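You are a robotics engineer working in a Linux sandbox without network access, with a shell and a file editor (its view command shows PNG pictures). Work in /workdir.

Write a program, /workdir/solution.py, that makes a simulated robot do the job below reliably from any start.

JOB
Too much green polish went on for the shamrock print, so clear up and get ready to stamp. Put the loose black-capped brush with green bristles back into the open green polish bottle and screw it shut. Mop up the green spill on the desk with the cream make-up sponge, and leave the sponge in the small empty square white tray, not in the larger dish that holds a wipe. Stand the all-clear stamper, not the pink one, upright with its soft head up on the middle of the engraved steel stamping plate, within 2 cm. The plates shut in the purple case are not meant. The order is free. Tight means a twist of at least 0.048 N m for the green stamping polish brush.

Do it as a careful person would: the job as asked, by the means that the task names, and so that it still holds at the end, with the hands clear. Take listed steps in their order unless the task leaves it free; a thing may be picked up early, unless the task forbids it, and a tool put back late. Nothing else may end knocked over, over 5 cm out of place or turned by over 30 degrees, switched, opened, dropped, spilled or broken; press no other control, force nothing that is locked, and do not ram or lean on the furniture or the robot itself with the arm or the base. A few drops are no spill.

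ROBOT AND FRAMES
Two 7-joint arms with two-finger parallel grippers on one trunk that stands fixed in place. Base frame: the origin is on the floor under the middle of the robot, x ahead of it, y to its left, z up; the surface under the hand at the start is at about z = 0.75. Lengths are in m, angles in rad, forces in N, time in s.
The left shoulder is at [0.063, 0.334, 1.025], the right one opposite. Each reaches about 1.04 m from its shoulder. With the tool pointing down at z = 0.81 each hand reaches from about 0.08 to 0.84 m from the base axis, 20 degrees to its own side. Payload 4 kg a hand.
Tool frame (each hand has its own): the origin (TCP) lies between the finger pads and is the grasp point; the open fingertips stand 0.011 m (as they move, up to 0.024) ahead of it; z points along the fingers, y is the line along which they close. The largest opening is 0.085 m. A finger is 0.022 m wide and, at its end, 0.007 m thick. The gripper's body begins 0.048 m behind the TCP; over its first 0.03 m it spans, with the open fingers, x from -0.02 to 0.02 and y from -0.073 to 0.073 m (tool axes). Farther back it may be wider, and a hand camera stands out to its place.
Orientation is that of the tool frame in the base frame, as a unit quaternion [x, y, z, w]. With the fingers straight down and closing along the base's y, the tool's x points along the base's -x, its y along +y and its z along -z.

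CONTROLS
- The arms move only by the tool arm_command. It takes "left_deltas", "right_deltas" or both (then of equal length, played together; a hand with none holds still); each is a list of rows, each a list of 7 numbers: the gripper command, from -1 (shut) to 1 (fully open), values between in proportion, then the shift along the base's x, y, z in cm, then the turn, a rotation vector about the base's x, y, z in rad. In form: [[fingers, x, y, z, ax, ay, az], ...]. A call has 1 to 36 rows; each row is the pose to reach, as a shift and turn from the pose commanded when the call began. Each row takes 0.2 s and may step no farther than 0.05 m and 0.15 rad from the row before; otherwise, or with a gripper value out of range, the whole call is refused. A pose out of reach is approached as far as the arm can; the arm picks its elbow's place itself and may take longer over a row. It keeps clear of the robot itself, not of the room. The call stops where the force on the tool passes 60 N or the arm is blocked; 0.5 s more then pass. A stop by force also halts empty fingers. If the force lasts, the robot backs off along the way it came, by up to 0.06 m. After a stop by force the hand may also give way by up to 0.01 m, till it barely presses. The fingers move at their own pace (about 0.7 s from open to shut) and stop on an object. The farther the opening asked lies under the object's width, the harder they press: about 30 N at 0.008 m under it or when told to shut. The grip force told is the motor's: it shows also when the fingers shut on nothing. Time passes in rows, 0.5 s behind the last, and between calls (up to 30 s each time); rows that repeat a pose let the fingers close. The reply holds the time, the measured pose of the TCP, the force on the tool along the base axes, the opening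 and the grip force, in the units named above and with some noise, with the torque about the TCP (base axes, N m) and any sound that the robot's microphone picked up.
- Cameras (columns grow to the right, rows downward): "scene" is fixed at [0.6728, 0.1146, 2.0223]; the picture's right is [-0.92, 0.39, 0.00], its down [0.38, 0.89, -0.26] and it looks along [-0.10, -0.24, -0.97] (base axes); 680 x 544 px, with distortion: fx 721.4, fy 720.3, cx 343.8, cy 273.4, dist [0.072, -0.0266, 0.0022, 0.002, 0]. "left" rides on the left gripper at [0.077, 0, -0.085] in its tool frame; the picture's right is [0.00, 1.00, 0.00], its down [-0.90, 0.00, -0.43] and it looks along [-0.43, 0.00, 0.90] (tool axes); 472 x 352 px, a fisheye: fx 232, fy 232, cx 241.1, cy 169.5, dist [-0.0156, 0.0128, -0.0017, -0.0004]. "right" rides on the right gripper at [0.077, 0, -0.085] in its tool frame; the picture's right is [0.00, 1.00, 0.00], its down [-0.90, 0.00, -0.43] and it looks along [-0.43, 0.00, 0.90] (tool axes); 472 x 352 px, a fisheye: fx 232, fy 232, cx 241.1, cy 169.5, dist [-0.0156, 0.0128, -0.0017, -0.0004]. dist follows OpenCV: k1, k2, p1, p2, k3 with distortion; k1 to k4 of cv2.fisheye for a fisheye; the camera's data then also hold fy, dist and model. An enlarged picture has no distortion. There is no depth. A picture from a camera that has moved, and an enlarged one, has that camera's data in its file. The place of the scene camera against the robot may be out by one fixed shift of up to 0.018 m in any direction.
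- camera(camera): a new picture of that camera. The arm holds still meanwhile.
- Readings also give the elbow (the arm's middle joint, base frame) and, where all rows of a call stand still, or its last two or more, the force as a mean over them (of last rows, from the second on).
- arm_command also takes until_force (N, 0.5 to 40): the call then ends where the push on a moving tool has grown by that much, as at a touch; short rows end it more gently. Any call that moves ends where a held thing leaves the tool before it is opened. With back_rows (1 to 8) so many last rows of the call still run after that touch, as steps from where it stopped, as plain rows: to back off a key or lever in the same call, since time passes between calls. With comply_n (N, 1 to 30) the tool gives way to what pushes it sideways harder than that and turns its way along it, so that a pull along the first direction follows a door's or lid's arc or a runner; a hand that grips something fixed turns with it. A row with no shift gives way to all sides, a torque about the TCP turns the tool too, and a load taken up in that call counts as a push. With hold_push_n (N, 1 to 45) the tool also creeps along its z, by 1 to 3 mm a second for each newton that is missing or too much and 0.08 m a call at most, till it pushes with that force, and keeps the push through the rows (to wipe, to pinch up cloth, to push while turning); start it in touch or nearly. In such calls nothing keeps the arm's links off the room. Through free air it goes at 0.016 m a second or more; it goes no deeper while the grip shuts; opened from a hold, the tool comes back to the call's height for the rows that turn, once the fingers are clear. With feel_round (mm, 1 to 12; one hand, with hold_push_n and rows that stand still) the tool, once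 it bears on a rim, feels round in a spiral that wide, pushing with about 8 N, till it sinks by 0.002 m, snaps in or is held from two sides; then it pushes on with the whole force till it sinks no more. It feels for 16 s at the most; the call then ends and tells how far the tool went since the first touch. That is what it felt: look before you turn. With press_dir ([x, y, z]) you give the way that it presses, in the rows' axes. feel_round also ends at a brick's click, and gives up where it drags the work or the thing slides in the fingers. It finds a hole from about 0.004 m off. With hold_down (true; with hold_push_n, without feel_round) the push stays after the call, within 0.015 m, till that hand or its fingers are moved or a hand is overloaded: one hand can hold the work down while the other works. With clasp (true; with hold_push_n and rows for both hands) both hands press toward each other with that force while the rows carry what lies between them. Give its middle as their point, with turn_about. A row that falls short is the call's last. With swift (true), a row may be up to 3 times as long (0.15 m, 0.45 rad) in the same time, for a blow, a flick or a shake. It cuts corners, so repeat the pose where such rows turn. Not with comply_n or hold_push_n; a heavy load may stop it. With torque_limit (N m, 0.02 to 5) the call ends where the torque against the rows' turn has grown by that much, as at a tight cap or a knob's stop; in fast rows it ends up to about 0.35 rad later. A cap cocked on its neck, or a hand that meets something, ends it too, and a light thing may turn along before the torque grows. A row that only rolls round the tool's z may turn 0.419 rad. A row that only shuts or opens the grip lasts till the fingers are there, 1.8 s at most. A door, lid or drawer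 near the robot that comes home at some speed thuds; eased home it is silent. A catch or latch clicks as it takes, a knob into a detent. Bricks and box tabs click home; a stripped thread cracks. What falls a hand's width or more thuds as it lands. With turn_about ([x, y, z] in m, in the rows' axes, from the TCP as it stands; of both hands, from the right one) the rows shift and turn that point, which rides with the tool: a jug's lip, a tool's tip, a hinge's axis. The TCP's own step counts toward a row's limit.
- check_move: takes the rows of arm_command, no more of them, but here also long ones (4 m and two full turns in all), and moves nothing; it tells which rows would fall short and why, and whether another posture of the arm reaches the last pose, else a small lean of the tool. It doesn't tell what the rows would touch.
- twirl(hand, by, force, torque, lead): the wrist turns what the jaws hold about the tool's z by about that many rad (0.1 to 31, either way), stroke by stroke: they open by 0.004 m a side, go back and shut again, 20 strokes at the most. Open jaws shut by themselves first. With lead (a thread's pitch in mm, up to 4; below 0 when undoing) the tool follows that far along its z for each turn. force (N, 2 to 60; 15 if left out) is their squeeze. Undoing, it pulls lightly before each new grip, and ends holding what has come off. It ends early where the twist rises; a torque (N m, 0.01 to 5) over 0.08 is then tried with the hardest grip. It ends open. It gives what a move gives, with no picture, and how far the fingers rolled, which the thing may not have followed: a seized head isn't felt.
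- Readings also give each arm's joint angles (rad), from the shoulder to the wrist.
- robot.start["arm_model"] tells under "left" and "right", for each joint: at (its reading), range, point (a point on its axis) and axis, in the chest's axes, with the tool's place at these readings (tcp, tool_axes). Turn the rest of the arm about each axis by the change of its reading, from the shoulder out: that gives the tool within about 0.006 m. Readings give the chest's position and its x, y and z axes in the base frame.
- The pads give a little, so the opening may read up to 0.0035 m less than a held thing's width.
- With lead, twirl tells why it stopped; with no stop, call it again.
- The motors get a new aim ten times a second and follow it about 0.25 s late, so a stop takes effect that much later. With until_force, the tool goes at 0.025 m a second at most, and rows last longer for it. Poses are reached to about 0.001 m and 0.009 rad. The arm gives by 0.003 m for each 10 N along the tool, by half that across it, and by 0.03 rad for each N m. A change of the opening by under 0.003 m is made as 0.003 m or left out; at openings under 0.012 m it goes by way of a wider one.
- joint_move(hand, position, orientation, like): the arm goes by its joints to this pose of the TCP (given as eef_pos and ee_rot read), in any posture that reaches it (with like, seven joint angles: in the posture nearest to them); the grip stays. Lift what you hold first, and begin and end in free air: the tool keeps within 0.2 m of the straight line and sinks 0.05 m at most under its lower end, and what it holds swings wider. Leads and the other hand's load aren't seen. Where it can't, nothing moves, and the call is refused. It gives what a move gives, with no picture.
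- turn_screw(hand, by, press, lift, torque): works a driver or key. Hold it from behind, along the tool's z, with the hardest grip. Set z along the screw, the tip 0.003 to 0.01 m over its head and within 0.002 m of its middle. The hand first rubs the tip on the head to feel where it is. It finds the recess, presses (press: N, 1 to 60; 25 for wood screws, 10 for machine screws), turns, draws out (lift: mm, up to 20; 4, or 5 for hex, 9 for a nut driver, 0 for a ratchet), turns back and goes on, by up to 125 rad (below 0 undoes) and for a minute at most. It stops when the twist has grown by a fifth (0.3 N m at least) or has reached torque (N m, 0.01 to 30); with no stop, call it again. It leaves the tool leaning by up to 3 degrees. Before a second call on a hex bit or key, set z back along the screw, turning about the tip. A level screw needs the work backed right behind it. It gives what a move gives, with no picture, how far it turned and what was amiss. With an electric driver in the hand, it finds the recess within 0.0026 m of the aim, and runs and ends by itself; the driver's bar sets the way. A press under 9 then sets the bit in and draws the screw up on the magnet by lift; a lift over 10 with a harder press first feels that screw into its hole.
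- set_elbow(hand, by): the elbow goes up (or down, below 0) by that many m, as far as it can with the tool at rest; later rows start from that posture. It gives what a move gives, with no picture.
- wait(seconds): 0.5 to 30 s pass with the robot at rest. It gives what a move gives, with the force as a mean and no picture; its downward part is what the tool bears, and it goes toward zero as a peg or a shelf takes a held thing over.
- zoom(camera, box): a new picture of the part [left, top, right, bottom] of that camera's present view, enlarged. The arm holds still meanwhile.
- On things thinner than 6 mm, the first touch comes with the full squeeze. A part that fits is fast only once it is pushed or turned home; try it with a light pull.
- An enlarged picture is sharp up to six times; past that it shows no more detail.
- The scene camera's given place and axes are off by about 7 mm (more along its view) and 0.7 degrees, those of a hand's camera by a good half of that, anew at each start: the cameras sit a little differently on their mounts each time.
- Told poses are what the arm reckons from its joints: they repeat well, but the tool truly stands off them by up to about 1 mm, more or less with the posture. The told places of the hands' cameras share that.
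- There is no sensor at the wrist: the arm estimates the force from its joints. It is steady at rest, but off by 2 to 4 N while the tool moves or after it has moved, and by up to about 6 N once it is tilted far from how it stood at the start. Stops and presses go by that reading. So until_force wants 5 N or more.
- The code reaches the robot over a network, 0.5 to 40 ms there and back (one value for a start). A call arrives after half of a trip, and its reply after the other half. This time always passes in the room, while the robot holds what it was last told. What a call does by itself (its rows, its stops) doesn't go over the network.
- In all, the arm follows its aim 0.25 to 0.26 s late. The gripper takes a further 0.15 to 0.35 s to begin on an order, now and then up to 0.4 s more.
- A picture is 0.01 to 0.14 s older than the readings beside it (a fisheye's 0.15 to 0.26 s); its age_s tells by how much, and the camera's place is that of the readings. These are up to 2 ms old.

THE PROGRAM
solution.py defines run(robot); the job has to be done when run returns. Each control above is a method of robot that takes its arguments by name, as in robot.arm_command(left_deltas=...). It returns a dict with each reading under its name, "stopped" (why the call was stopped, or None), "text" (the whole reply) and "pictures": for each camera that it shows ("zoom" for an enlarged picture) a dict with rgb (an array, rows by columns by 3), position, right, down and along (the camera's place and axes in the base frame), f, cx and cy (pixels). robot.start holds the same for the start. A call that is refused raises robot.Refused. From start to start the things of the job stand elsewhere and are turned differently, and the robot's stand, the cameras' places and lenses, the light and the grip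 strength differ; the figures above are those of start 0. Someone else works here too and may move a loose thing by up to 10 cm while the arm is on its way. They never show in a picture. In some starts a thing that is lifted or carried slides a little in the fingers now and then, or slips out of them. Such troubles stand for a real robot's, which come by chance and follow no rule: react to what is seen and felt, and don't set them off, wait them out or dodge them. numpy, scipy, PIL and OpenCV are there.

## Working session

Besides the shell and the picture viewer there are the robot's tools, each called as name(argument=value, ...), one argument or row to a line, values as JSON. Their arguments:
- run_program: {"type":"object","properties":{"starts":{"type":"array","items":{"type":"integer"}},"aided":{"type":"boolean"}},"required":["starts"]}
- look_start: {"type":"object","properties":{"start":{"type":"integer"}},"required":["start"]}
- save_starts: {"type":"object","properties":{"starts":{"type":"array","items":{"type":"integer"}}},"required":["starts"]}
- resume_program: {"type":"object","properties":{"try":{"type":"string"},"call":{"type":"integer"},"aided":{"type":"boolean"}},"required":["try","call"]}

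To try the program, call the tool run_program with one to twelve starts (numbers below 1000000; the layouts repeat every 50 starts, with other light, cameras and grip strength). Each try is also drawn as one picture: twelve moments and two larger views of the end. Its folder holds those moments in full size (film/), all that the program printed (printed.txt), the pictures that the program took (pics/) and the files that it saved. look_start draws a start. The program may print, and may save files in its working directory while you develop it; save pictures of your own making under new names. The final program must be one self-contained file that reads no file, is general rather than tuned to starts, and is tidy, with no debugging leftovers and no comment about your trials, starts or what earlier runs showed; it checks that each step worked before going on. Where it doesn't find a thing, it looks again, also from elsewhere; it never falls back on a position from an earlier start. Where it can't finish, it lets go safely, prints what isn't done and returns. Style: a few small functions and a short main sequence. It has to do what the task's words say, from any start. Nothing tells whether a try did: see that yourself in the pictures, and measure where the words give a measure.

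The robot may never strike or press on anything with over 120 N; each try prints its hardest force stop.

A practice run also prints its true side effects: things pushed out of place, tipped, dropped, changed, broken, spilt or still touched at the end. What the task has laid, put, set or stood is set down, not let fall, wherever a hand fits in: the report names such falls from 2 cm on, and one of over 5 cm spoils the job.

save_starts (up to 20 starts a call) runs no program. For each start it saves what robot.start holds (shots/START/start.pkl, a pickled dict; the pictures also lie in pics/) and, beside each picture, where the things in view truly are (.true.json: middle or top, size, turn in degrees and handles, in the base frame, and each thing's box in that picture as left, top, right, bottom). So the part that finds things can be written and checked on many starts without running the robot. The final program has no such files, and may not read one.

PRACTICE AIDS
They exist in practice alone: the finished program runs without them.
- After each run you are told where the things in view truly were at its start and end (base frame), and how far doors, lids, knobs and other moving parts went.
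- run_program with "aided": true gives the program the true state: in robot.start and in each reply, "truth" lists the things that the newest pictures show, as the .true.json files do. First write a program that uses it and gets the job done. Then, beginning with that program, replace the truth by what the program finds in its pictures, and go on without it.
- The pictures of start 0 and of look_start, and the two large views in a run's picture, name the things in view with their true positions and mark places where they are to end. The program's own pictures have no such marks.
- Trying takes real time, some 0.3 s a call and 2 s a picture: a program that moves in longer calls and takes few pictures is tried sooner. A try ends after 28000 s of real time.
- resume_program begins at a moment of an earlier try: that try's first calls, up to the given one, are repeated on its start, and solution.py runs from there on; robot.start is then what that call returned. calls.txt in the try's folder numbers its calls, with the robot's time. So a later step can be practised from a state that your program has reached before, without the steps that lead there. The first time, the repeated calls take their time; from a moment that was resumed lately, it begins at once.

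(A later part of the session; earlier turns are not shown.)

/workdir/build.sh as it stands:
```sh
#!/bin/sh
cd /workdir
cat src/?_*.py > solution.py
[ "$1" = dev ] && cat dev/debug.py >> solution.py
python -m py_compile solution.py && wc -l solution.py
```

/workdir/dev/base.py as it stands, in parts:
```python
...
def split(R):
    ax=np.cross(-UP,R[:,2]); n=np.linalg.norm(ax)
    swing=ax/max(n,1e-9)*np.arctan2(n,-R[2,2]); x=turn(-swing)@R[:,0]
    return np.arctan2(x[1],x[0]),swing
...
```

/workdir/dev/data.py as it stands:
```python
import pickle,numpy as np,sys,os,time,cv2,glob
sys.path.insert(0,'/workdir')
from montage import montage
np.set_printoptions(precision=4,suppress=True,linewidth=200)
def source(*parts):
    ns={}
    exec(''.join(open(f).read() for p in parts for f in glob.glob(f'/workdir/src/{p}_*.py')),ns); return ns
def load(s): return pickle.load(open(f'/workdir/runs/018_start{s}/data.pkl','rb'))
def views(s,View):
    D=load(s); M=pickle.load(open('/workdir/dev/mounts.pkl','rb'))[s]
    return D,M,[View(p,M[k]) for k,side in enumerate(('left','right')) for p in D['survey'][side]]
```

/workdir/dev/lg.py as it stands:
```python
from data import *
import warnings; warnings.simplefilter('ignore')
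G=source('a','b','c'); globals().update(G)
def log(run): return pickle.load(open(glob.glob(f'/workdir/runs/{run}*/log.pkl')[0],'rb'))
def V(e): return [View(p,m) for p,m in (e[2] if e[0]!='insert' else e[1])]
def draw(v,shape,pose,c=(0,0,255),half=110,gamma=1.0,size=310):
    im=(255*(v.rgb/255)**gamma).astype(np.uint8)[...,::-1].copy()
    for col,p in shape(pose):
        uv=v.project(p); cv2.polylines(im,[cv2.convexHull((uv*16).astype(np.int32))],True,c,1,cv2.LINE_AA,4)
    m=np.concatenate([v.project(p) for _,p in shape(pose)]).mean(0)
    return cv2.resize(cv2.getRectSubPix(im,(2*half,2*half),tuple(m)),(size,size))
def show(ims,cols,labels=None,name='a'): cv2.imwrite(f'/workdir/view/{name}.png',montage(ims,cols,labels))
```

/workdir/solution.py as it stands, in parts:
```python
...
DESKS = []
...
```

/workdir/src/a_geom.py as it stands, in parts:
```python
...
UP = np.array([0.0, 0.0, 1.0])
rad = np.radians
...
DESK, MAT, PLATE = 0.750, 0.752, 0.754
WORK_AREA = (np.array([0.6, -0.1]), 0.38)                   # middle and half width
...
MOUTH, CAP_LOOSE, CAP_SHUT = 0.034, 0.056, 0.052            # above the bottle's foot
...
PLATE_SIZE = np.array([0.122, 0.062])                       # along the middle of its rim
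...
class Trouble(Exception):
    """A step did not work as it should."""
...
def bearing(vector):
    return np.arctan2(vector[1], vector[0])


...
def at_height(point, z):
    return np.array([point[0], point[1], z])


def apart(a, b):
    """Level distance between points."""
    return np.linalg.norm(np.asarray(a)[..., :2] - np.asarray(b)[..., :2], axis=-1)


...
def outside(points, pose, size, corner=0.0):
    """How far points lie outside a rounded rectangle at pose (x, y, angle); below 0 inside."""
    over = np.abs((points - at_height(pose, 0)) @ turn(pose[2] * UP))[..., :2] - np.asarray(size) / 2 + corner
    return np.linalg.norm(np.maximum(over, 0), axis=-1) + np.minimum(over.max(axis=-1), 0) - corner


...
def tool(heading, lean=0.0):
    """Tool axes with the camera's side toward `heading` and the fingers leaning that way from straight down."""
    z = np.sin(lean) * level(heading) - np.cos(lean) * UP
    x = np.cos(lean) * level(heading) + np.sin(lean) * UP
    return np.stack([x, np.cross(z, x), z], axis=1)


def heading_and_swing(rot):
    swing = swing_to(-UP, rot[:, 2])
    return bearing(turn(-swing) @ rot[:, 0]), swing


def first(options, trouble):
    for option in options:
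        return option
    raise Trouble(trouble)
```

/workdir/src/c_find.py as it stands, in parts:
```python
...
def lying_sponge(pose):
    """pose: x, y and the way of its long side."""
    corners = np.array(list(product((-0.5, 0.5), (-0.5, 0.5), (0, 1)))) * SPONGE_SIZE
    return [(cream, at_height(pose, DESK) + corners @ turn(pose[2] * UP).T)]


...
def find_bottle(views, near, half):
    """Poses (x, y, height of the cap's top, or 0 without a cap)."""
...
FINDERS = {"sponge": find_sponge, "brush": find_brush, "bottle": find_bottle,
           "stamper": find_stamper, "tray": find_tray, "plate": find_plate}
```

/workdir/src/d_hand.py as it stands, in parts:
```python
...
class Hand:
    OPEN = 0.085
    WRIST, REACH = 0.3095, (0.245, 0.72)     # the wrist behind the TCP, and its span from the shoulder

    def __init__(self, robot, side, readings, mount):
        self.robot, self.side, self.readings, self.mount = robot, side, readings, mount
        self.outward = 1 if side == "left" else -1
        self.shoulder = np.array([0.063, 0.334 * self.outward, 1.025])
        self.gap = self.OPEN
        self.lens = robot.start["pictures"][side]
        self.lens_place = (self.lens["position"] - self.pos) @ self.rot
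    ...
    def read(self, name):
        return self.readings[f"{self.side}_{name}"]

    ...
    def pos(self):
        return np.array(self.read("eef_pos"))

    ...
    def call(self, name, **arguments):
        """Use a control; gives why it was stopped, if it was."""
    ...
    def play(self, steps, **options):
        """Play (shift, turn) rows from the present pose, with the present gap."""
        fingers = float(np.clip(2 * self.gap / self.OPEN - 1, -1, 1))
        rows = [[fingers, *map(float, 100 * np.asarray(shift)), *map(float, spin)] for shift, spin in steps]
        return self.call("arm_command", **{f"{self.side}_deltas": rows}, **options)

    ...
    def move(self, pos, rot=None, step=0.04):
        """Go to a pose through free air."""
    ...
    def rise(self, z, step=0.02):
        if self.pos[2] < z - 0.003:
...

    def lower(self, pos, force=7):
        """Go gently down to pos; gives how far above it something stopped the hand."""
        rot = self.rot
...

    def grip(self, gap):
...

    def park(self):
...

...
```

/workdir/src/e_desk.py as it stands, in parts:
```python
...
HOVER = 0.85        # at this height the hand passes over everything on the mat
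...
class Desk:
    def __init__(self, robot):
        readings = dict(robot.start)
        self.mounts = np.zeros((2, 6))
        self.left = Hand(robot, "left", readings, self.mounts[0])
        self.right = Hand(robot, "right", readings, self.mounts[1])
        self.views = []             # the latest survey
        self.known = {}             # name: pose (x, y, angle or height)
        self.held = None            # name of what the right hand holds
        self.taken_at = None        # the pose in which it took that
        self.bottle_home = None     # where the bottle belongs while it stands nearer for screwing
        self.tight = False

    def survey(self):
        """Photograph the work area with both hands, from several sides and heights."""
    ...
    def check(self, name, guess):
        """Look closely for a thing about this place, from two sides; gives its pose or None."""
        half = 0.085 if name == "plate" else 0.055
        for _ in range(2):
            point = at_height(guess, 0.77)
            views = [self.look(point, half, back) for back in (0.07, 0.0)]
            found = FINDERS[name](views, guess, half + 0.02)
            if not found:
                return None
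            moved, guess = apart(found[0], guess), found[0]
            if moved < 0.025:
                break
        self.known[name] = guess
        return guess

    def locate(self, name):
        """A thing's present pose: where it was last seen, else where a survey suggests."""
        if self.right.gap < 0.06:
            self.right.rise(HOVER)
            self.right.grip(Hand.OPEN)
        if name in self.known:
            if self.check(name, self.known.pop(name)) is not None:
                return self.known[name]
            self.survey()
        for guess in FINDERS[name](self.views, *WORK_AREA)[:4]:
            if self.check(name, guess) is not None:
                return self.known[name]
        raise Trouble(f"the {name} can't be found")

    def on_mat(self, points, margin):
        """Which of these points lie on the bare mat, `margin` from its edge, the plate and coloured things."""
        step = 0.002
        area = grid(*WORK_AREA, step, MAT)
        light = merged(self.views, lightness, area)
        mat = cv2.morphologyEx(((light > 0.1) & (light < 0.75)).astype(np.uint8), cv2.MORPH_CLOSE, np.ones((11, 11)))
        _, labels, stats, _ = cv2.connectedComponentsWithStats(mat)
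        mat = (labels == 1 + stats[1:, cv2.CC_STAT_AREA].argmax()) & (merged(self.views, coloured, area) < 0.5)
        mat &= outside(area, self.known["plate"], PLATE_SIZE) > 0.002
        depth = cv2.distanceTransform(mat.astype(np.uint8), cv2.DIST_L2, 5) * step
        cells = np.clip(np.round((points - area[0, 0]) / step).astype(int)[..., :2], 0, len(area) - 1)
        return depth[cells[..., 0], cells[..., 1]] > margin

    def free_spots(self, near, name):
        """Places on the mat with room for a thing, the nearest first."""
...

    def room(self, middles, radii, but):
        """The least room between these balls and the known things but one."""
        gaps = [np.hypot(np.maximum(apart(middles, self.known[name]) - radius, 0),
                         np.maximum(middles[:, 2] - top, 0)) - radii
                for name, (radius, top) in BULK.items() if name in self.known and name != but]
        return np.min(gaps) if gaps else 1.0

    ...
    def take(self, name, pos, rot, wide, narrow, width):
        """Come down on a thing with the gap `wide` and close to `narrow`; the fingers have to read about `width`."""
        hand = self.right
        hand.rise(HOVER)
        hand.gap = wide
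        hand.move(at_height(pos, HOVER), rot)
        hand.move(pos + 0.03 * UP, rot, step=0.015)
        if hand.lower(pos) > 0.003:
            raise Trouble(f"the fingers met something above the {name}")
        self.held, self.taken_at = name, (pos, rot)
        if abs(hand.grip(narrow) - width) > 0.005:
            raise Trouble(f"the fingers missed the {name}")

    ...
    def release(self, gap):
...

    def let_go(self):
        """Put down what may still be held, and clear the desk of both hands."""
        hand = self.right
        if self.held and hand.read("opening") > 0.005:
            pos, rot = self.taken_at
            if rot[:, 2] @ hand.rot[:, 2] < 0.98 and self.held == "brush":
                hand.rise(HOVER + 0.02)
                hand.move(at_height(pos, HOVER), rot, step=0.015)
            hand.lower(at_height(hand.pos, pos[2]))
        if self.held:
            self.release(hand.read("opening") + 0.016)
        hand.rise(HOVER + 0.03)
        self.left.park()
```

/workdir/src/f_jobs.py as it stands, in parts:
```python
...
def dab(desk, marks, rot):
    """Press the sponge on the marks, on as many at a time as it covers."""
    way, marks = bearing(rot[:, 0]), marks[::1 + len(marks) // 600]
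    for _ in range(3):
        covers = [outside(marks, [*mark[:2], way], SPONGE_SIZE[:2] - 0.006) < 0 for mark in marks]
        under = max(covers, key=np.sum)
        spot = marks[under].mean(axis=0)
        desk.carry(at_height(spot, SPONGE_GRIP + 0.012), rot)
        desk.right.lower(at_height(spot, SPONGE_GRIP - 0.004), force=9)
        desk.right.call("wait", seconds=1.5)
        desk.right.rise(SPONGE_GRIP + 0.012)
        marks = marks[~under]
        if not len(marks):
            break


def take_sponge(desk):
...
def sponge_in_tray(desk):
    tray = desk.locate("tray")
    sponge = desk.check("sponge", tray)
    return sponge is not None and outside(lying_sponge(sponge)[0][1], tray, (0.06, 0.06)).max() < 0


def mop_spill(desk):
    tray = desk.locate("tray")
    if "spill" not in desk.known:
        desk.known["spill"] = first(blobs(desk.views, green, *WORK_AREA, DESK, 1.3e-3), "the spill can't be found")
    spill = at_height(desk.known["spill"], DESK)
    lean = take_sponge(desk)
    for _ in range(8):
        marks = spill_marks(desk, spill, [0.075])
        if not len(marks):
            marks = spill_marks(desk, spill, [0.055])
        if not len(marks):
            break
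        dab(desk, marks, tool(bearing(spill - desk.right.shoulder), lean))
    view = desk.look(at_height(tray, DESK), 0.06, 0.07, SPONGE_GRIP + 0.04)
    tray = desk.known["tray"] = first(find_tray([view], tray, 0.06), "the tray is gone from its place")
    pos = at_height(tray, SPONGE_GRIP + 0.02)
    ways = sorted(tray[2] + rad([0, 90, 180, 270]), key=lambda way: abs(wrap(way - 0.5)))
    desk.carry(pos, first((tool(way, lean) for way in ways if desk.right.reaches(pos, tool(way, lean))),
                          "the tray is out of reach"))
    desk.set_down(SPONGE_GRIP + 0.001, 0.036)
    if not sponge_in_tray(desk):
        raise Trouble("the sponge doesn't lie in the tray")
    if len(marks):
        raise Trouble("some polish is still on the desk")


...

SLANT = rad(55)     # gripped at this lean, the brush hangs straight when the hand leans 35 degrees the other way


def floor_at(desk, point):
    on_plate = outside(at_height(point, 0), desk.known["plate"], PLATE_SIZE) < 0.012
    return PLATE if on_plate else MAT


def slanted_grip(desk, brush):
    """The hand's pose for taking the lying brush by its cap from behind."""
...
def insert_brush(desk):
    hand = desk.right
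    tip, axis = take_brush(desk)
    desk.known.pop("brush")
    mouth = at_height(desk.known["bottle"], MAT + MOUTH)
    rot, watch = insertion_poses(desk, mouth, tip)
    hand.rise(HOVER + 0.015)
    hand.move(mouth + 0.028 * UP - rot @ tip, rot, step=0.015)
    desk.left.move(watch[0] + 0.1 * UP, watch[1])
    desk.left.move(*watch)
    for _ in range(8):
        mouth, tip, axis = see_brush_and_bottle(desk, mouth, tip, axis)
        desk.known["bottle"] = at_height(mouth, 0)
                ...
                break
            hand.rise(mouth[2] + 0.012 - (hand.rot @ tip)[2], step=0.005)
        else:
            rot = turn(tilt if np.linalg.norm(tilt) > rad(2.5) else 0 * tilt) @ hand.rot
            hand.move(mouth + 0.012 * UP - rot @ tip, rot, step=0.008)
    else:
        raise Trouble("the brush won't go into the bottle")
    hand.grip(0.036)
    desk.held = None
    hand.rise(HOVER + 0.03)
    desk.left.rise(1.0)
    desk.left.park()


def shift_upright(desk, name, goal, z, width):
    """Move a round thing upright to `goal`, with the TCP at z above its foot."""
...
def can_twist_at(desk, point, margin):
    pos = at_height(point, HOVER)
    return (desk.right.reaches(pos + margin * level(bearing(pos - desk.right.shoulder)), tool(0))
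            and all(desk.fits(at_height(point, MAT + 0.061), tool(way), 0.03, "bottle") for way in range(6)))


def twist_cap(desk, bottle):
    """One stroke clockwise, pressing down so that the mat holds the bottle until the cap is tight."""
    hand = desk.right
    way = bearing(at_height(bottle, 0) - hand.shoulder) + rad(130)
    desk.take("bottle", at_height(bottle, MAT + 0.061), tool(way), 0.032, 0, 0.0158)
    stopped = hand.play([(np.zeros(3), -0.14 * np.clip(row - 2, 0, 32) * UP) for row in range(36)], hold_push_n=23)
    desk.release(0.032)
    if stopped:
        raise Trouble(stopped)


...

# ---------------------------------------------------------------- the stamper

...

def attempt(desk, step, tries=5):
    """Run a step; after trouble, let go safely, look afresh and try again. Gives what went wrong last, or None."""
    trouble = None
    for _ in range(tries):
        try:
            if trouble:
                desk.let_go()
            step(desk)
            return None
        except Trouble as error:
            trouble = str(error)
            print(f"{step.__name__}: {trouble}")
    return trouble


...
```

View /workdir/view/a.png

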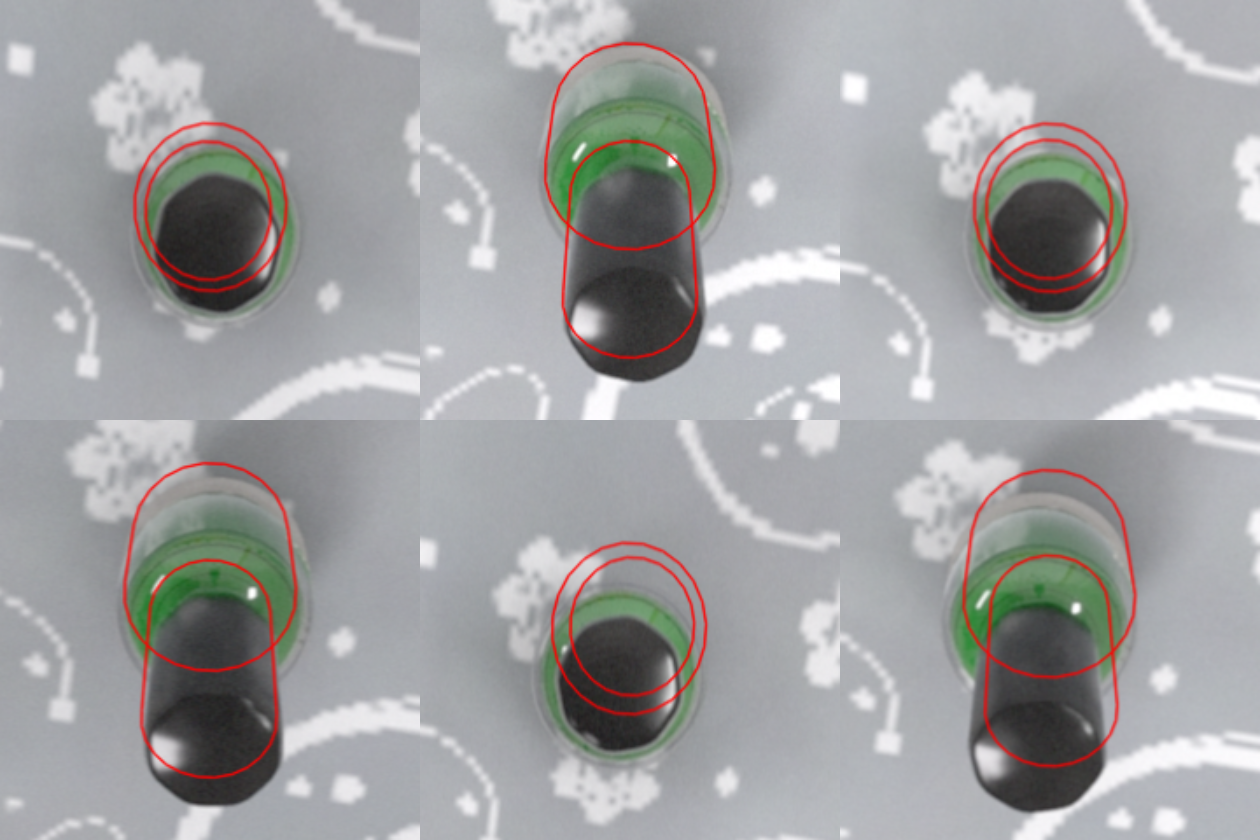

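```bash
cd /workdir/dev; cat > t20.py <<'E'
from lg import *
L=[e for e in log('019') if e[0]=='find' and e[1]=='bottle' and e[5][0][2]>0]
ims=[]
for e in L:
    o=find_bottle(V(e),e[3],e[4])[0]
    if len(ims)<6:
      for v in V(e): ims.append(draw(v,capped_bottle,o,gamma=0.6,half=120,size=420))
    print(o, e[6]['brush']['centre'], e[6]['brush']['foot_top_z'])
show(ims,3)
E
python t20.py; grep -n "" ../runs/019_start3/calls.txt | sed -n 184,200p
```

```text
[ 0.6572 -0.2331  0.0583] [0.658, -0.233, 0.784] [0.76, 0.808]
[ 0.6608 -0.2316  0.0582] [0.661, -0.232, 0.782] [0.758, 0.806]
[ 0.6651 -0.2316  0.0547] [0.666, -0.231, 0.78] [0.756, 0.804]
[ 0.6718 -0.2329  0.0544] [0.672, -0.232, 0.78] [0.756, 0.804]
[ 0.6784 -0.235   0.0546] [0.679, -0.235, 0.78] [0.756, 0.804]
[ 0.685  -0.2362  0.054 ] [0.686, -0.236, 0.78] [0.756, 0.804]
184:184 324.1 s zoom
185:185 329.4 s arm_command
186:186 330.3 s arm_command
187:187 332.4 s arm_command
188:188 333.9 s arm_command
189:189 341.9 s arm_command
190:190 343.6 s arm_command
191:191 344.9 s arm_command
192:192 345.8 s arm_command
193:193 347.5 s arm_command
194:194 351.8 s arm_command
195:195 351.8 s zoom
196:196 353.0 s arm_command
197:197 353.0 s zoom
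198:198 357.9 s arm_command
199:199 358.8 s arm_command
200:200 360.9 s arm_command
```

View /workdir/view/a.png

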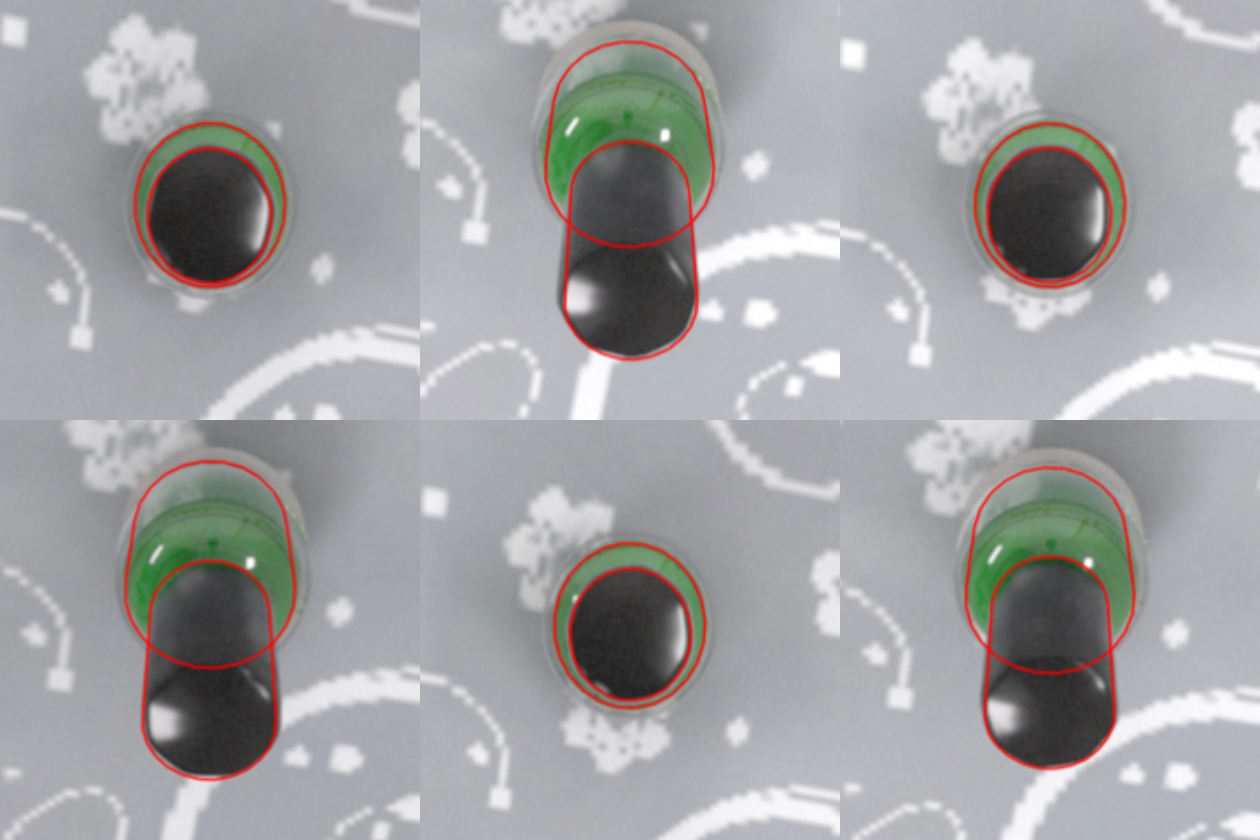

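```bash
cd /workdir; cat src/a_geom.py src/b_view.py src/d_hand.py | sed 's/^        self.lens.*$//' > solution.py; cat >> solution.py <<'E'
np.set_printoptions(precision=1, suppress=True)
def run(robot):
    h = Hand(robot, 'right', dict(robot.start), None); h.gap = 0
    home = h.pos.copy(); rot = h.rot
    def truth():
        r = robot.camera(camera='right')
        return [(t['centre'], t['foot_top_z'][1], t['yaw'], t['tilt']) for t in r['truth'] if 'green stamping' in t['name'] or (t['name'] == 'stamping polish bottle' and t['centre'][0] < 0.8)]
    for k in range(5):
        p0 = h.pos; pull = at_height(home - p0, 0)
        st = h.play([(pull * min(row / 30, 1), -0.14 * np.clip(row - 2, 0, 32) * UP) for row in range(36)], hold_push_n=23)
        p1 = h.pos; f1 = h.read('wrist_force'), h.read('moment')
        h.call('wait', seconds=0.5); p2 = h.pos; f2 = h.read('wrist_force'), h.read('moment')
        h.grip(0.032); p3 = h.pos
        h.rise(0.84)
        h.gap = 0; h.move(at_height(p1, 0.845), rot); h.lower(at_height(p1, 0.81), force=6); zt = h.pos[2]
        h.rise(0.84); h.grip(0.032)
        print(k, st, 'end', (p1 - p0) * 1000, f1, 'wait', (p2 - p0) * 1000, f2, 'open', (p3 - p0) * 1000, 'touch %.4f' % zt, truth())
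        h.lower(at_height(p1, MAT + 0.061)); h.grip(0)
    h.grip(0.032); h.rise(0.88)
E
```

```text
(no output)
```

resume_program(
  try="019_start3",
  call=188,
  aided=true,
)

```text
start 3: the program ran to its end; ended at 485 s after 72 calls; force stops 0; side effects: none; picture: runs/020_start3/film.png
truly, at the start (base frame, m): stamping polish bottle middle [0.656, -0.233, 0.768], turned 18.0 degrees; make-up sponge middle [0.41, 0.14, 0.761]; bead tray middle [0.424, -0.131, 0.755], turned 17.0 degrees; nail stamper middle [0.529, -0.089, 0.777], turned -18.0 degrees; spring stamping plate middle [0.668, -0.117, 0.753], turned -128.0 degrees; remover pump lid middle [0.757, 0.19, 0.849], turned to 0.1 degrees (shut 0.0, open 150.0); lint-free wipe middle [0.645, 0.182, 0.755], its own corners [[0.609, 0.211, 0.755], [0.619, 0.152, 0.755], [0.68, 0.154, 0.755], [0.67, 0.213, 0.755]], 100% lying open; wipe dish middle [0.64, 0.185, 0.754], turned -86.0 degrees; scraper card middle [0.705, 0.048, 0.752], turned -12.0 degrees; remover pump bottle middle [0.761, 0.19, 0.8], turned -90.0 degrees; small hand towel middle [0.613, 0.338, 0.753], its own corners [[0.513, 0.441, 0.753], [0.507, 0.244, 0.753], [0.706, 0.238, 0.753], [0.712, 0.435, 0.753]], 100% lying open; flowered table mat middle [0.655, -0.1, 0.751], turned -90.0 degrees; green stamping polish brush middle [0.661, -0.125, 0.762], turned 116.0 degrees; lint roller middle [0.822, 0.23, 0.776], turned -90.0 degrees; remover bottle cap middle [0.93, 0.145, 0.858], turned -80.0 degrees; white stamping polish brush middle [0.89, 0.04, 0.786], turned -102.0 degrees
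truly, at the end (base frame, m): stamping polish bottle middle [0.663, -0.234, 0.768], turned 38.0 degrees; make-up sponge middle [0.424, -0.132, 0.765]; bead tray middle [0.424, -0.131, 0.755], turned 17.0 degrees; nail stamper middle [0.529, -0.089, 0.777], turned -18.0 degrees; spring stamping plate middle [0.668, -0.116, 0.753], turned -128.0 degrees; green stamping polish brush middle [0.663, -0.234, 0.78], turned 60.0 degrees; flowered table mat middle [0.656, -0.099, 0.751], turned -90.0 degrees; small glass cup middle [0.72, -0.375, 0.765], turned -90.0 degrees; clean-up brush middle [0.765, -0.409, 0.754], turned -86.0 degrees; nail stamper middle [0.88, -0.315, 0.775], turned -90.0 degrees; polish mixer switch middle [0.814, -0.426, 0.794], slid to 0.0 (shut 0.0, open 0.009); red stamping polish brush middle [0.89, -0.128, 0.786], turned -75.0 degrees; stamping polish bottle middle [0.89, -0.128, 0.775], turned -75.0 degrees; polish mixer cup middle [0.862, -0.43, 0.801], slid to -0.0 (shut 0.0, open 0.003); gold stamping polish brush middle [0.89, -0.072, 0.786], turned -84.0 degrees; polish mixer middle [0.85, -0.43, 0.772], turned -90.0 degrees
truly, parts that move: remover pump lid turns from 0 (shut) to 150 (open) degrees: 0.1 at the start, 0.1 to 0.1 on the way, 0.1 at the end; plate case lid turns from 0 (shut) to 110 (open) degrees: -0 at the start, -0 to -0 on the way, -0 at the end; thirty second key slides from 0 (shut) to 2 (open) mm: -0 at the start, -0 to -0 on the way, -0 at the end; sixty second key slides from 0 (shut) to 2 (open) mm: -0 at the start, -0 to -0 on the way, -0 at the end; polish mixer cup slides from 0 (shut) to 3 (open) mm: -0 at the start, -0 to -0 on the way, -0 at the end; polish mixer switch slides from 0 (shut) to 9 (open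) mm: 0 at the start, 0 to 0 on the way, 0 at the end
0 None end [ 3.5  1.5 -2.8] ([-4.0, -2.4, 22.7], [0.23, -0.03, 0.15]) wait [ 3.8  1.6 -2.8] ([-3.4, -2.3, 22.8], [0.25, -0.07, 0.12]) open [ 4.6  1.4 -3.2] touch 0.8297 [([0.662, -0.232, 0.768], 0.785, 17.0, 0), ([0.662, -0.232, 0.782], 0.806, -34.0, 0)]
1 None end [ 2.2 -2.2 -2.7] ([-2.5, 0.4, 22.2], [-0.05, -0.01, -0.05]) wait [ 2.4 -2.1 -2.7] ([-2.2, 0.4, 22.4], [-0.05, -0.03, -0.06]) open [ 2.3 -1.9 -3.6] touch 0.8281 [([0.664, -0.232, 0.768], 0.785, 14.0, 0), ([0.664, -0.232, 0.78], 0.804, 65.0, 0)]
2 None end [ 1.4  0.  -5.1] ([-0.9, -1.7, 22.5], [0.07, -0.09, 0.08]) wait [ 1.4  0.1 -5.1] ([-0.9, -1.7, 22.6], [0.1, -0.08, 0.04]) open [ 1.9 -0.1 -5.6] touch 0.8277 [([0.664, -0.233, 0.768], 0.785, 168.0, 0), ([0.664, -0.233, 0.78], 0.804, -170.0, 0)]
3 None end [-0.1 -0.4 -1.6] ([-0.5, -2.5, 24.7], [0.03, -0.16, 0.08]) wait [-0.1 -0.2 -1.6] ([-0.4, -2.3, 24.3], [0.07, -0.17, 0.04]) open [ 0.2  0.  -2.1] touch 0.8277 [([0.665, -0.233, 0.768], 0.785, -90.0, 0), ([0.665, -0.233, 0.78], 0.804, -68.0, 0)]
4 None end [-1.  -1.3 -5.4] ([-1.5, -2.1, 24.0], [-0.11, -0.13, 0.06]) wait [-1.  -1.1 -5.4] ([-1.5, -1.9, 24.1], [-0.08, -0.11, 0.04]) open [-1.5 -1.2 -4.8] touch 0.8278 [([0.664, -0.233, 0.768], 0.785, 38.0, 0), ([0.664, -0.233, 0.78], 0.804, 61.0, 0)]
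```

```bash
cd /workdir; python - <<'E'
import re
def sub(f,a,b,n=1):
    s=open(f).read(); assert s.count(a)>=1,(f,a); open(f,'w').write(s.replace(a,b) if n==0 else s.replace(a,b,n))
e='src/e_desk.py'; f='src/f_jobs.py'; d='src/d_hand.py'; c='src/c_find.py'
sub(e,'''        self.bottle_home = None     # where the bottle belongs while it stands nearer for screwing
        self.tight = False
''','''        self.bottle_home = None     # where the bottle stood before the screwing
        self.mopped = self.tight = False
''')
sub(e,'''        if name in self.known:
            if self.check(name, self.known.pop(name)) is not None:
                return self.known[name]
            self.survey()
        for guess in FINDERS[name](self.views, *WORK_AREA)[:4]:
            if self.check(name, guess) is not None:
                return self.known[name]
        raise Trouble(f"the {name} can't be found")
''','''        seen = self.known.pop(name, None)
        if seen is not None and self.check(name, seen):
            return self.known[name].copy()
        for fresh in ([False, True] if seen is None else [True]):
            if fresh:
                self.survey()
            if any(self.check(name, guess) for guess in FINDERS[name](self.views, *WORK_AREA)[:4]):
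                return self.known[name].copy()
        raise Trouble(f"the {name} can't be found")

    def on_plate(self, points, margin):
        return "plate" in self.known and outside(points, self.known["plate"], PLATE_SIZE) < margin

    def floor(self, point):
        return PLATE if self.on_plate(at_height(point, 0), 0.012) else MAT
''')
sub(e,'''from two sides; gives its pose or None."""''','''from two sides; notes its pose if it is there."""''')
sub(e,'''            if not found:
                return None
''','''            if not found:
                return False
''')
sub(e,'''        self.known[name] = guess
        return guess
''','''        self.known[name] = guess
        return True
''')
sub(e,'''        mat &= outside(area, self.known["plate"], PLATE_SIZE) > 0.002
''','''        mat &= np.logical_not(self.on_plate(area, 0.002))
''')
sub(e,'''and the known things but one."""''','''and the known things, but for the one named and the one held."""''')
sub(e,'if name in self.known and name != but]','if name in self.known and name not in (but, self.held)]')
sub(e,'''        hand.gap = wide
        hand.move(at_height(pos, HOVER), rot)
''','''        hand.move(at_height(pos, HOVER), rot)
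        hand.grip(wide)
''')
sub(e,'''        hand.rise(HOVER + 0.03)
        self.left.park()
''','''        for hand in (self.right, self.left):
            hand.rise(0.95)
            hand.park()
''')
sub(f,'''def floor_at(desk, point):
    on_plate = outside(at_height(point, 0), desk.known["plate"], PLATE_SIZE) < 0.012
    return PLATE if on_plate else MAT


''','')
sub(f,'floor_at(desk, ','desk.floor(',0)
sub(f,'''    sponge = desk.check("sponge", tray)
    return sponge is not None and outside(lying_sponge(sponge)[0][1], tray, (0.06, 0.06)).max() < 0
''','''    corners = lying_sponge(desk.locate("sponge"))[0][1]
    return outside(corners, tray, (0.06, 0.06)).max() < 0
''')
sub(f,'''    tray = desk.locate("tray")
    if "spill" not in''','''    if desk.mopped and sponge_in_tray(desk):
        return
    tray = desk.locate("tray")
    if "spill" not in''')
sub(f,'''        if not len(marks):
            break
        dab(''','''        if not len(marks):
            desk.mopped = True
            break
        dab(''')
sub(f,'''    if len(marks):
        raise Trouble("some''','''    if not desk.mopped:
        raise Trouble("some''')
sub(f,'''    desk.known.pop("brush")
''','')
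sub(f,'''    desk.held = None
    hand.rise(HOVER + 0.03)
''','''    desk.held = None
    del desk.known["brush"]
    hand.rise(HOVER + 0.03)
''')
s=open(f).read()
a=s.index('def twist_cap'); b=s.index('# ---------------------------------------------------------------- the stamper')
s=s[:a]+'''def wound_back(desk, bottle):
    """The hand's axes at the start of a stroke."""
    return tool(bearing(at_height(bottle, 0) - desk.right.shoulder) + rad(130))


def feel_cap(desk, bottle):
    """The height of the cap's top above the mat, felt with the shut fingers."""
    hand, lowest = desk.right, CAP_SHUT - 0.004
    hand.move(at_height(bottle, HOVER), wound_back(desk, bottle))
    hand.grip(0)
    height = lowest + hand.lower(at_height(bottle, MAT + lowest + Hand.FINGERTIPS), force=6)
    hand.rise(HOVER)
    if height < lowest + 0.001:
        raise Trouble("the fingers missed the cap")
    return height


def twist_cap(desk, bottle, anchor):
    """One stroke clockwise, pressing down so that the mat holds the bottle; it is steered back to `anchor`."""
    hand = desk.right
    desk.take("bottle", at_height(bottle, MAT + CAP_GRIP), wound_back(desk, bottle), 0.032, 0, 0.0158)
    steer = np.clip(at_height(anchor - bottle, 0), -0.008, 0.008)
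    rows = [(steer * min(row / 30, 1), -0.14 * np.clip(row - 2, 0, 32) * UP) for row in range(36)]
    stopped = hand.play(rows, hold_push_n=23)
    desk.release(0.032)
    if stopped:
        raise Trouble(stopped)


def screw_shut(desk):
    """Turn until the cap is down and a stroke ends against the stop, with the bottle turning along on the mat."""
    anchor = bottle = desk.locate("bottle")
    height = feel_cap(desk, bottle)
    for _ in range(8):
        twist_cap(desk, bottle, anchor)
        bottle = desk.locate("bottle")
        before, height = height, feel_cap(desk, bottle)
        if height < CAP_SHUT + 0.0013 and before - height < 0.0008:
            return
    raise Trouble("the cap won't screw down")


def close_bottle(desk):
    bottle = desk.locate("bottle")
    if not bottle[2]:
        insert_brush(desk)
        bottle = desk.locate("bottle")
        if not bottle[2]:
            raise Trouble("the brush isn't in the bottle")
    if not desk.tight:
        if desk.bottle_home is None:
            desk.bottle_home = bottle
        if not can_twist_at(desk, bottle, 0.005):
            spots = (spot for spot in desk.free_spots(bottle, "bottle") if can_twist_at(desk, spot, 0.025))
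            shift_upright(desk, "bottle", first(spots, "no place to screw the bottle shut"), 0.03, 0.026)
        screw_shut(desk)
        desk.tight = True
    if desk.bottle_home is not None and apart(desk.known["bottle"], desk.bottle_home) > 0.015:
        shift_upright(desk, "bottle", desk.bottle_home, 0.03, 0.026)
        if apart(desk.locate("bottle"), desk.bottle_home) > 0.015:
            raise Trouble("the bottle isn't back in its place")
    desk.bottle_home = None


'''+s[b:]
s=s.replace('MAT + 0.061), tool(way), 0.03','MAT + CAP_GRIP), tool(way), 0.03')
s=s.replace('''the other way

''','''the other way
CAP_GRIP = 0.061    # the TCP above the bottle's foot while it turns the cap

''',1)
a=s.index('def run(robot)')
s=s[:a]+'''def run(robot):
    desk = Desk(robot)
    attempt(desk, get_bearings, tries=2)
    for _ in range(2):      # the second round looks everything over and puts right what is amiss
        undone = {"the spill mopped up and the sponge in the tray": attempt(desk, mop_spill),
                  "the polish screwed shut": attempt(desk, close_bottle),
                  "the stamper on the plate": attempt(desk, stand_stamper)}
    attempt(desk, Desk.let_go)
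    for result, trouble in undone.items():
        if trouble:
            print(f"Not done: {result} ({trouble}).")
'''
s=s.replace('def attempt(desk, step, tries=5):','def attempt(desk, step, tries=4):')
s=s.replace('''            if trouble:
                desk.let_go()
''','''            if trouble or desk.held:
                desk.let_go()
''')
open(f,'w').write(s)
sub(d,'''    OPEN = 0.085
''','''    OPEN, FINGERTIPS = 0.085, 0.024          # the widest gap, and the shut fingers' tips ahead of the TCP
''')
E
cat > dev/debug.py <<'E'


# ================= development only
import pickle, time, traceback, copy
np.set_printoptions(precision=4, suppress=True, linewidth=200)
LOG = []; TRUTH = {}; N = [0]; LINES = []; DESKS = []; KEY = []
NAMES = {'stamping polish bottle': 'bottle', 'green stamping polish brush': 'brush', 'nail stamper': 'stamper',
         'bead tray': 'tray', 'make-up sponge': 'sponge', 'spring stamping plate': 'plate'}
_print = print
def say(*a): LINES.append(f'[{N[0]}] ' + ' '.join(map(str, a)))
def print(*a): say('!!', *a); _print(f'[{N[0]}]', *a)
def note(reply):
    for t in reply.get('truth') or []:
        n = NAMES.get(t['name']); c = t.get('centre')
        if not n: continue
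        if n == 'bottle' and c[0] > 0.86 and 0.773 < c[2] < 0.777 and (n not in TRUTH or np.linalg.norm(np.subtract(TRUTH[n]['centre'], c)) > 0.03): continue
        if n == 'stamper' and t['foot_top_z'][0] < 0.7505 and t['tilt'] < 5 and (n not in TRUTH or np.linalg.norm(np.subtract(TRUTH[n]['centre'], c)) > 0.02) and t['yaw'] == -90: continue
        if n in TRUTH and np.linalg.norm(np.subtract(TRUTH[n]['centre'], c)) > 0.008 and n != DESKS[0].held and not (n == 'brush' and DESKS[0].held == 'bottle'):
            say(f'** TRUTH {n} moved', TRUTH[n]['centre'], '->', c, 'tilt', t.get('tilt'))
        TRUTH[n] = t
class Spy:
    def __init__(s, r): s.r = r; s.start = r.start; s.Refused = r.Refused
    def __getattr__(s, name):
        def f(**kw):
            reply = getattr(s.r, name)(**kw); N[0] += 1; note(reply)
            if reply.get('stopped') and ('until_force' not in kw or 'grown' not in reply['stopped']) and 'until_force' not in kw or 'heard' in reply['text']:
                say('**', name, reply.get('stopped'), [l for l in reply['text'].split('\n') if 'heard' in l], reply.get('right_eef_pos'))
            if 'hold_push_n' in kw: say('stroke end', reply['right_eef_pos'], reply['right_wrist_force'], reply['right_grip_force'])
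            return reply
        return f
def _wrap():
    g = globals()
    def finder(name, f):
        def h(views, near, half):
            t = time.process_time(); out = f(views, near, half)
            LOG.append(('survey' if views[0].fisheye else 'find', name, [(v.picture, v.mount.copy()) for v in views], np.array(near), half, copy.deepcopy(out), dict(TRUTH), N[0]))
            T = TRUTH.get(name)
            e = [np.round((o[:2] - T['centre'][:2]) * 1000, 1).tolist() if T else o[:2].round(3).tolist() for o in out[:3]]
            extra = (round(float(out[0][2]) * 1000, 1), TRUTH['brush'].get('foot_top_z'), (TRUTH['brush']['yaw'] - T['yaw']) % 360) if out and name == 'bottle' and T and 'brush' in TRUTH and out[0][2] else ''
            say('survey' if views[0].fisheye else 'close', name, e, extra, f'{time.process_time() - t:.1f}s')
            return out
        return h
    for k in list(FINDERS): FINDERS[k] = finder(k, FINDERS[k])
    see = see_brush_and_bottle; fit0 = fit; last = []
    def fit1(views, *a):
        r = fit0(views, *a); last.append((views, r)); del last[:-2]; return r
    def see1(desk, *a):
        try: m, tip, axis = see(desk, *a)
        finally: LOG.append(('insert', [(v.picture, v.mount.copy()) for v in last[-1][0]], [l[1] for l in last], desk.right.pos, desk.right.rot, dict(TRUTH), N[0]))
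        h = desk.right
        say('see off', np.round((h.pos + h.rot @ tip - m) * 1000, 1), 'axis', h.rot @ axis, 'mouth', m, 'cover', [round(float(l[1][1]), 2) for l in last], TRUTH.get('bottle', {}).get('centre'), TRUTH.get('brush', {}).get('centre'), TRUTH.get('brush', {}).get('tilt'))
        return m, tip, axis
    g['fit'] = fit1; g['see_brush_and_bottle'] = see1
    marks, feel = spill_marks, feel_cap
    def marks1(*a):
        m = marks(*a); say('marks mm2', len(m) / 4); return m
    def feel1(*a):
        m = feel(*a); say('felt', round(m * 1000, 2)); return m
    g['spill_marks'], g['feel_cap'] = marks1, feel1
    take, lower, init, cal, zoom = Desk.take, Hand.lower, Desk.__init__, calibrate, Hand.zoom
    def take1(s, name, pos, rot, *a):
        try: take(s, name, pos, rot, *a)
        finally:
            h, sw = heading_and_swing(rot)
            say('take', name, pos, f'heading {np.degrees(h):.0f} lean {np.degrees(np.linalg.norm(sw)):.0f}', s.right.read('opening'), s.right.read('grip_force'), np.round(s.right.read('joint angles'), 1))
    def lower1(s, pos, *a, **k):
        r = lower(s, pos, *a, **k)
        if r > 0.003 and DESKS[0].right.gap > 0 or DESKS[0].held not in (None, 'sponge'): say(f'lower short by {r * 1000:.1f}', np.round((s.pos - pos)[:2] * 1000, 1), s.read('wrist_force'), np.round(s.read('joint angles'), 1))
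        return r
    def zoom1(s, *a):
        v = zoom(s, *a)
        if DESKS[0].held == 'sponge': LOG.append(('mop', 'sponge', [(v.picture, v.mount.copy())], a[0], a[1], None, dict(TRUTH), N[0]))
        return v
    def init1(s, r): init(s, r); DESKS.append(s)
    def cal1(v, m):
        t = time.process_time(); cal(v, m); say('mounts', np.round(m * 1000, 1).tolist(), f'{time.process_time() - t:.1f}s')
    Desk.take, Hand.lower, Desk.__init__, g['calibrate'], Hand.zoom = take1, lower1, init1, cal1, zoom1
_wrap()
_run = run
def run(robot):
    try: _run(Spy(robot))
    except Exception: print(traceback.format_exc())
    finally:
        open('debug.txt', 'w').write('\n'.join(LINES) + '\n')
        pickle.dump(LOG, open('log.pkl', 'wb'))
E
./build.sh dev; df -h /workdir | tail -1; du -sh runs/019_start3
```

```text
1111 solution.py
/dev/vda        252G  2.0G   80G   3% /
64M	runs/019_start3
```

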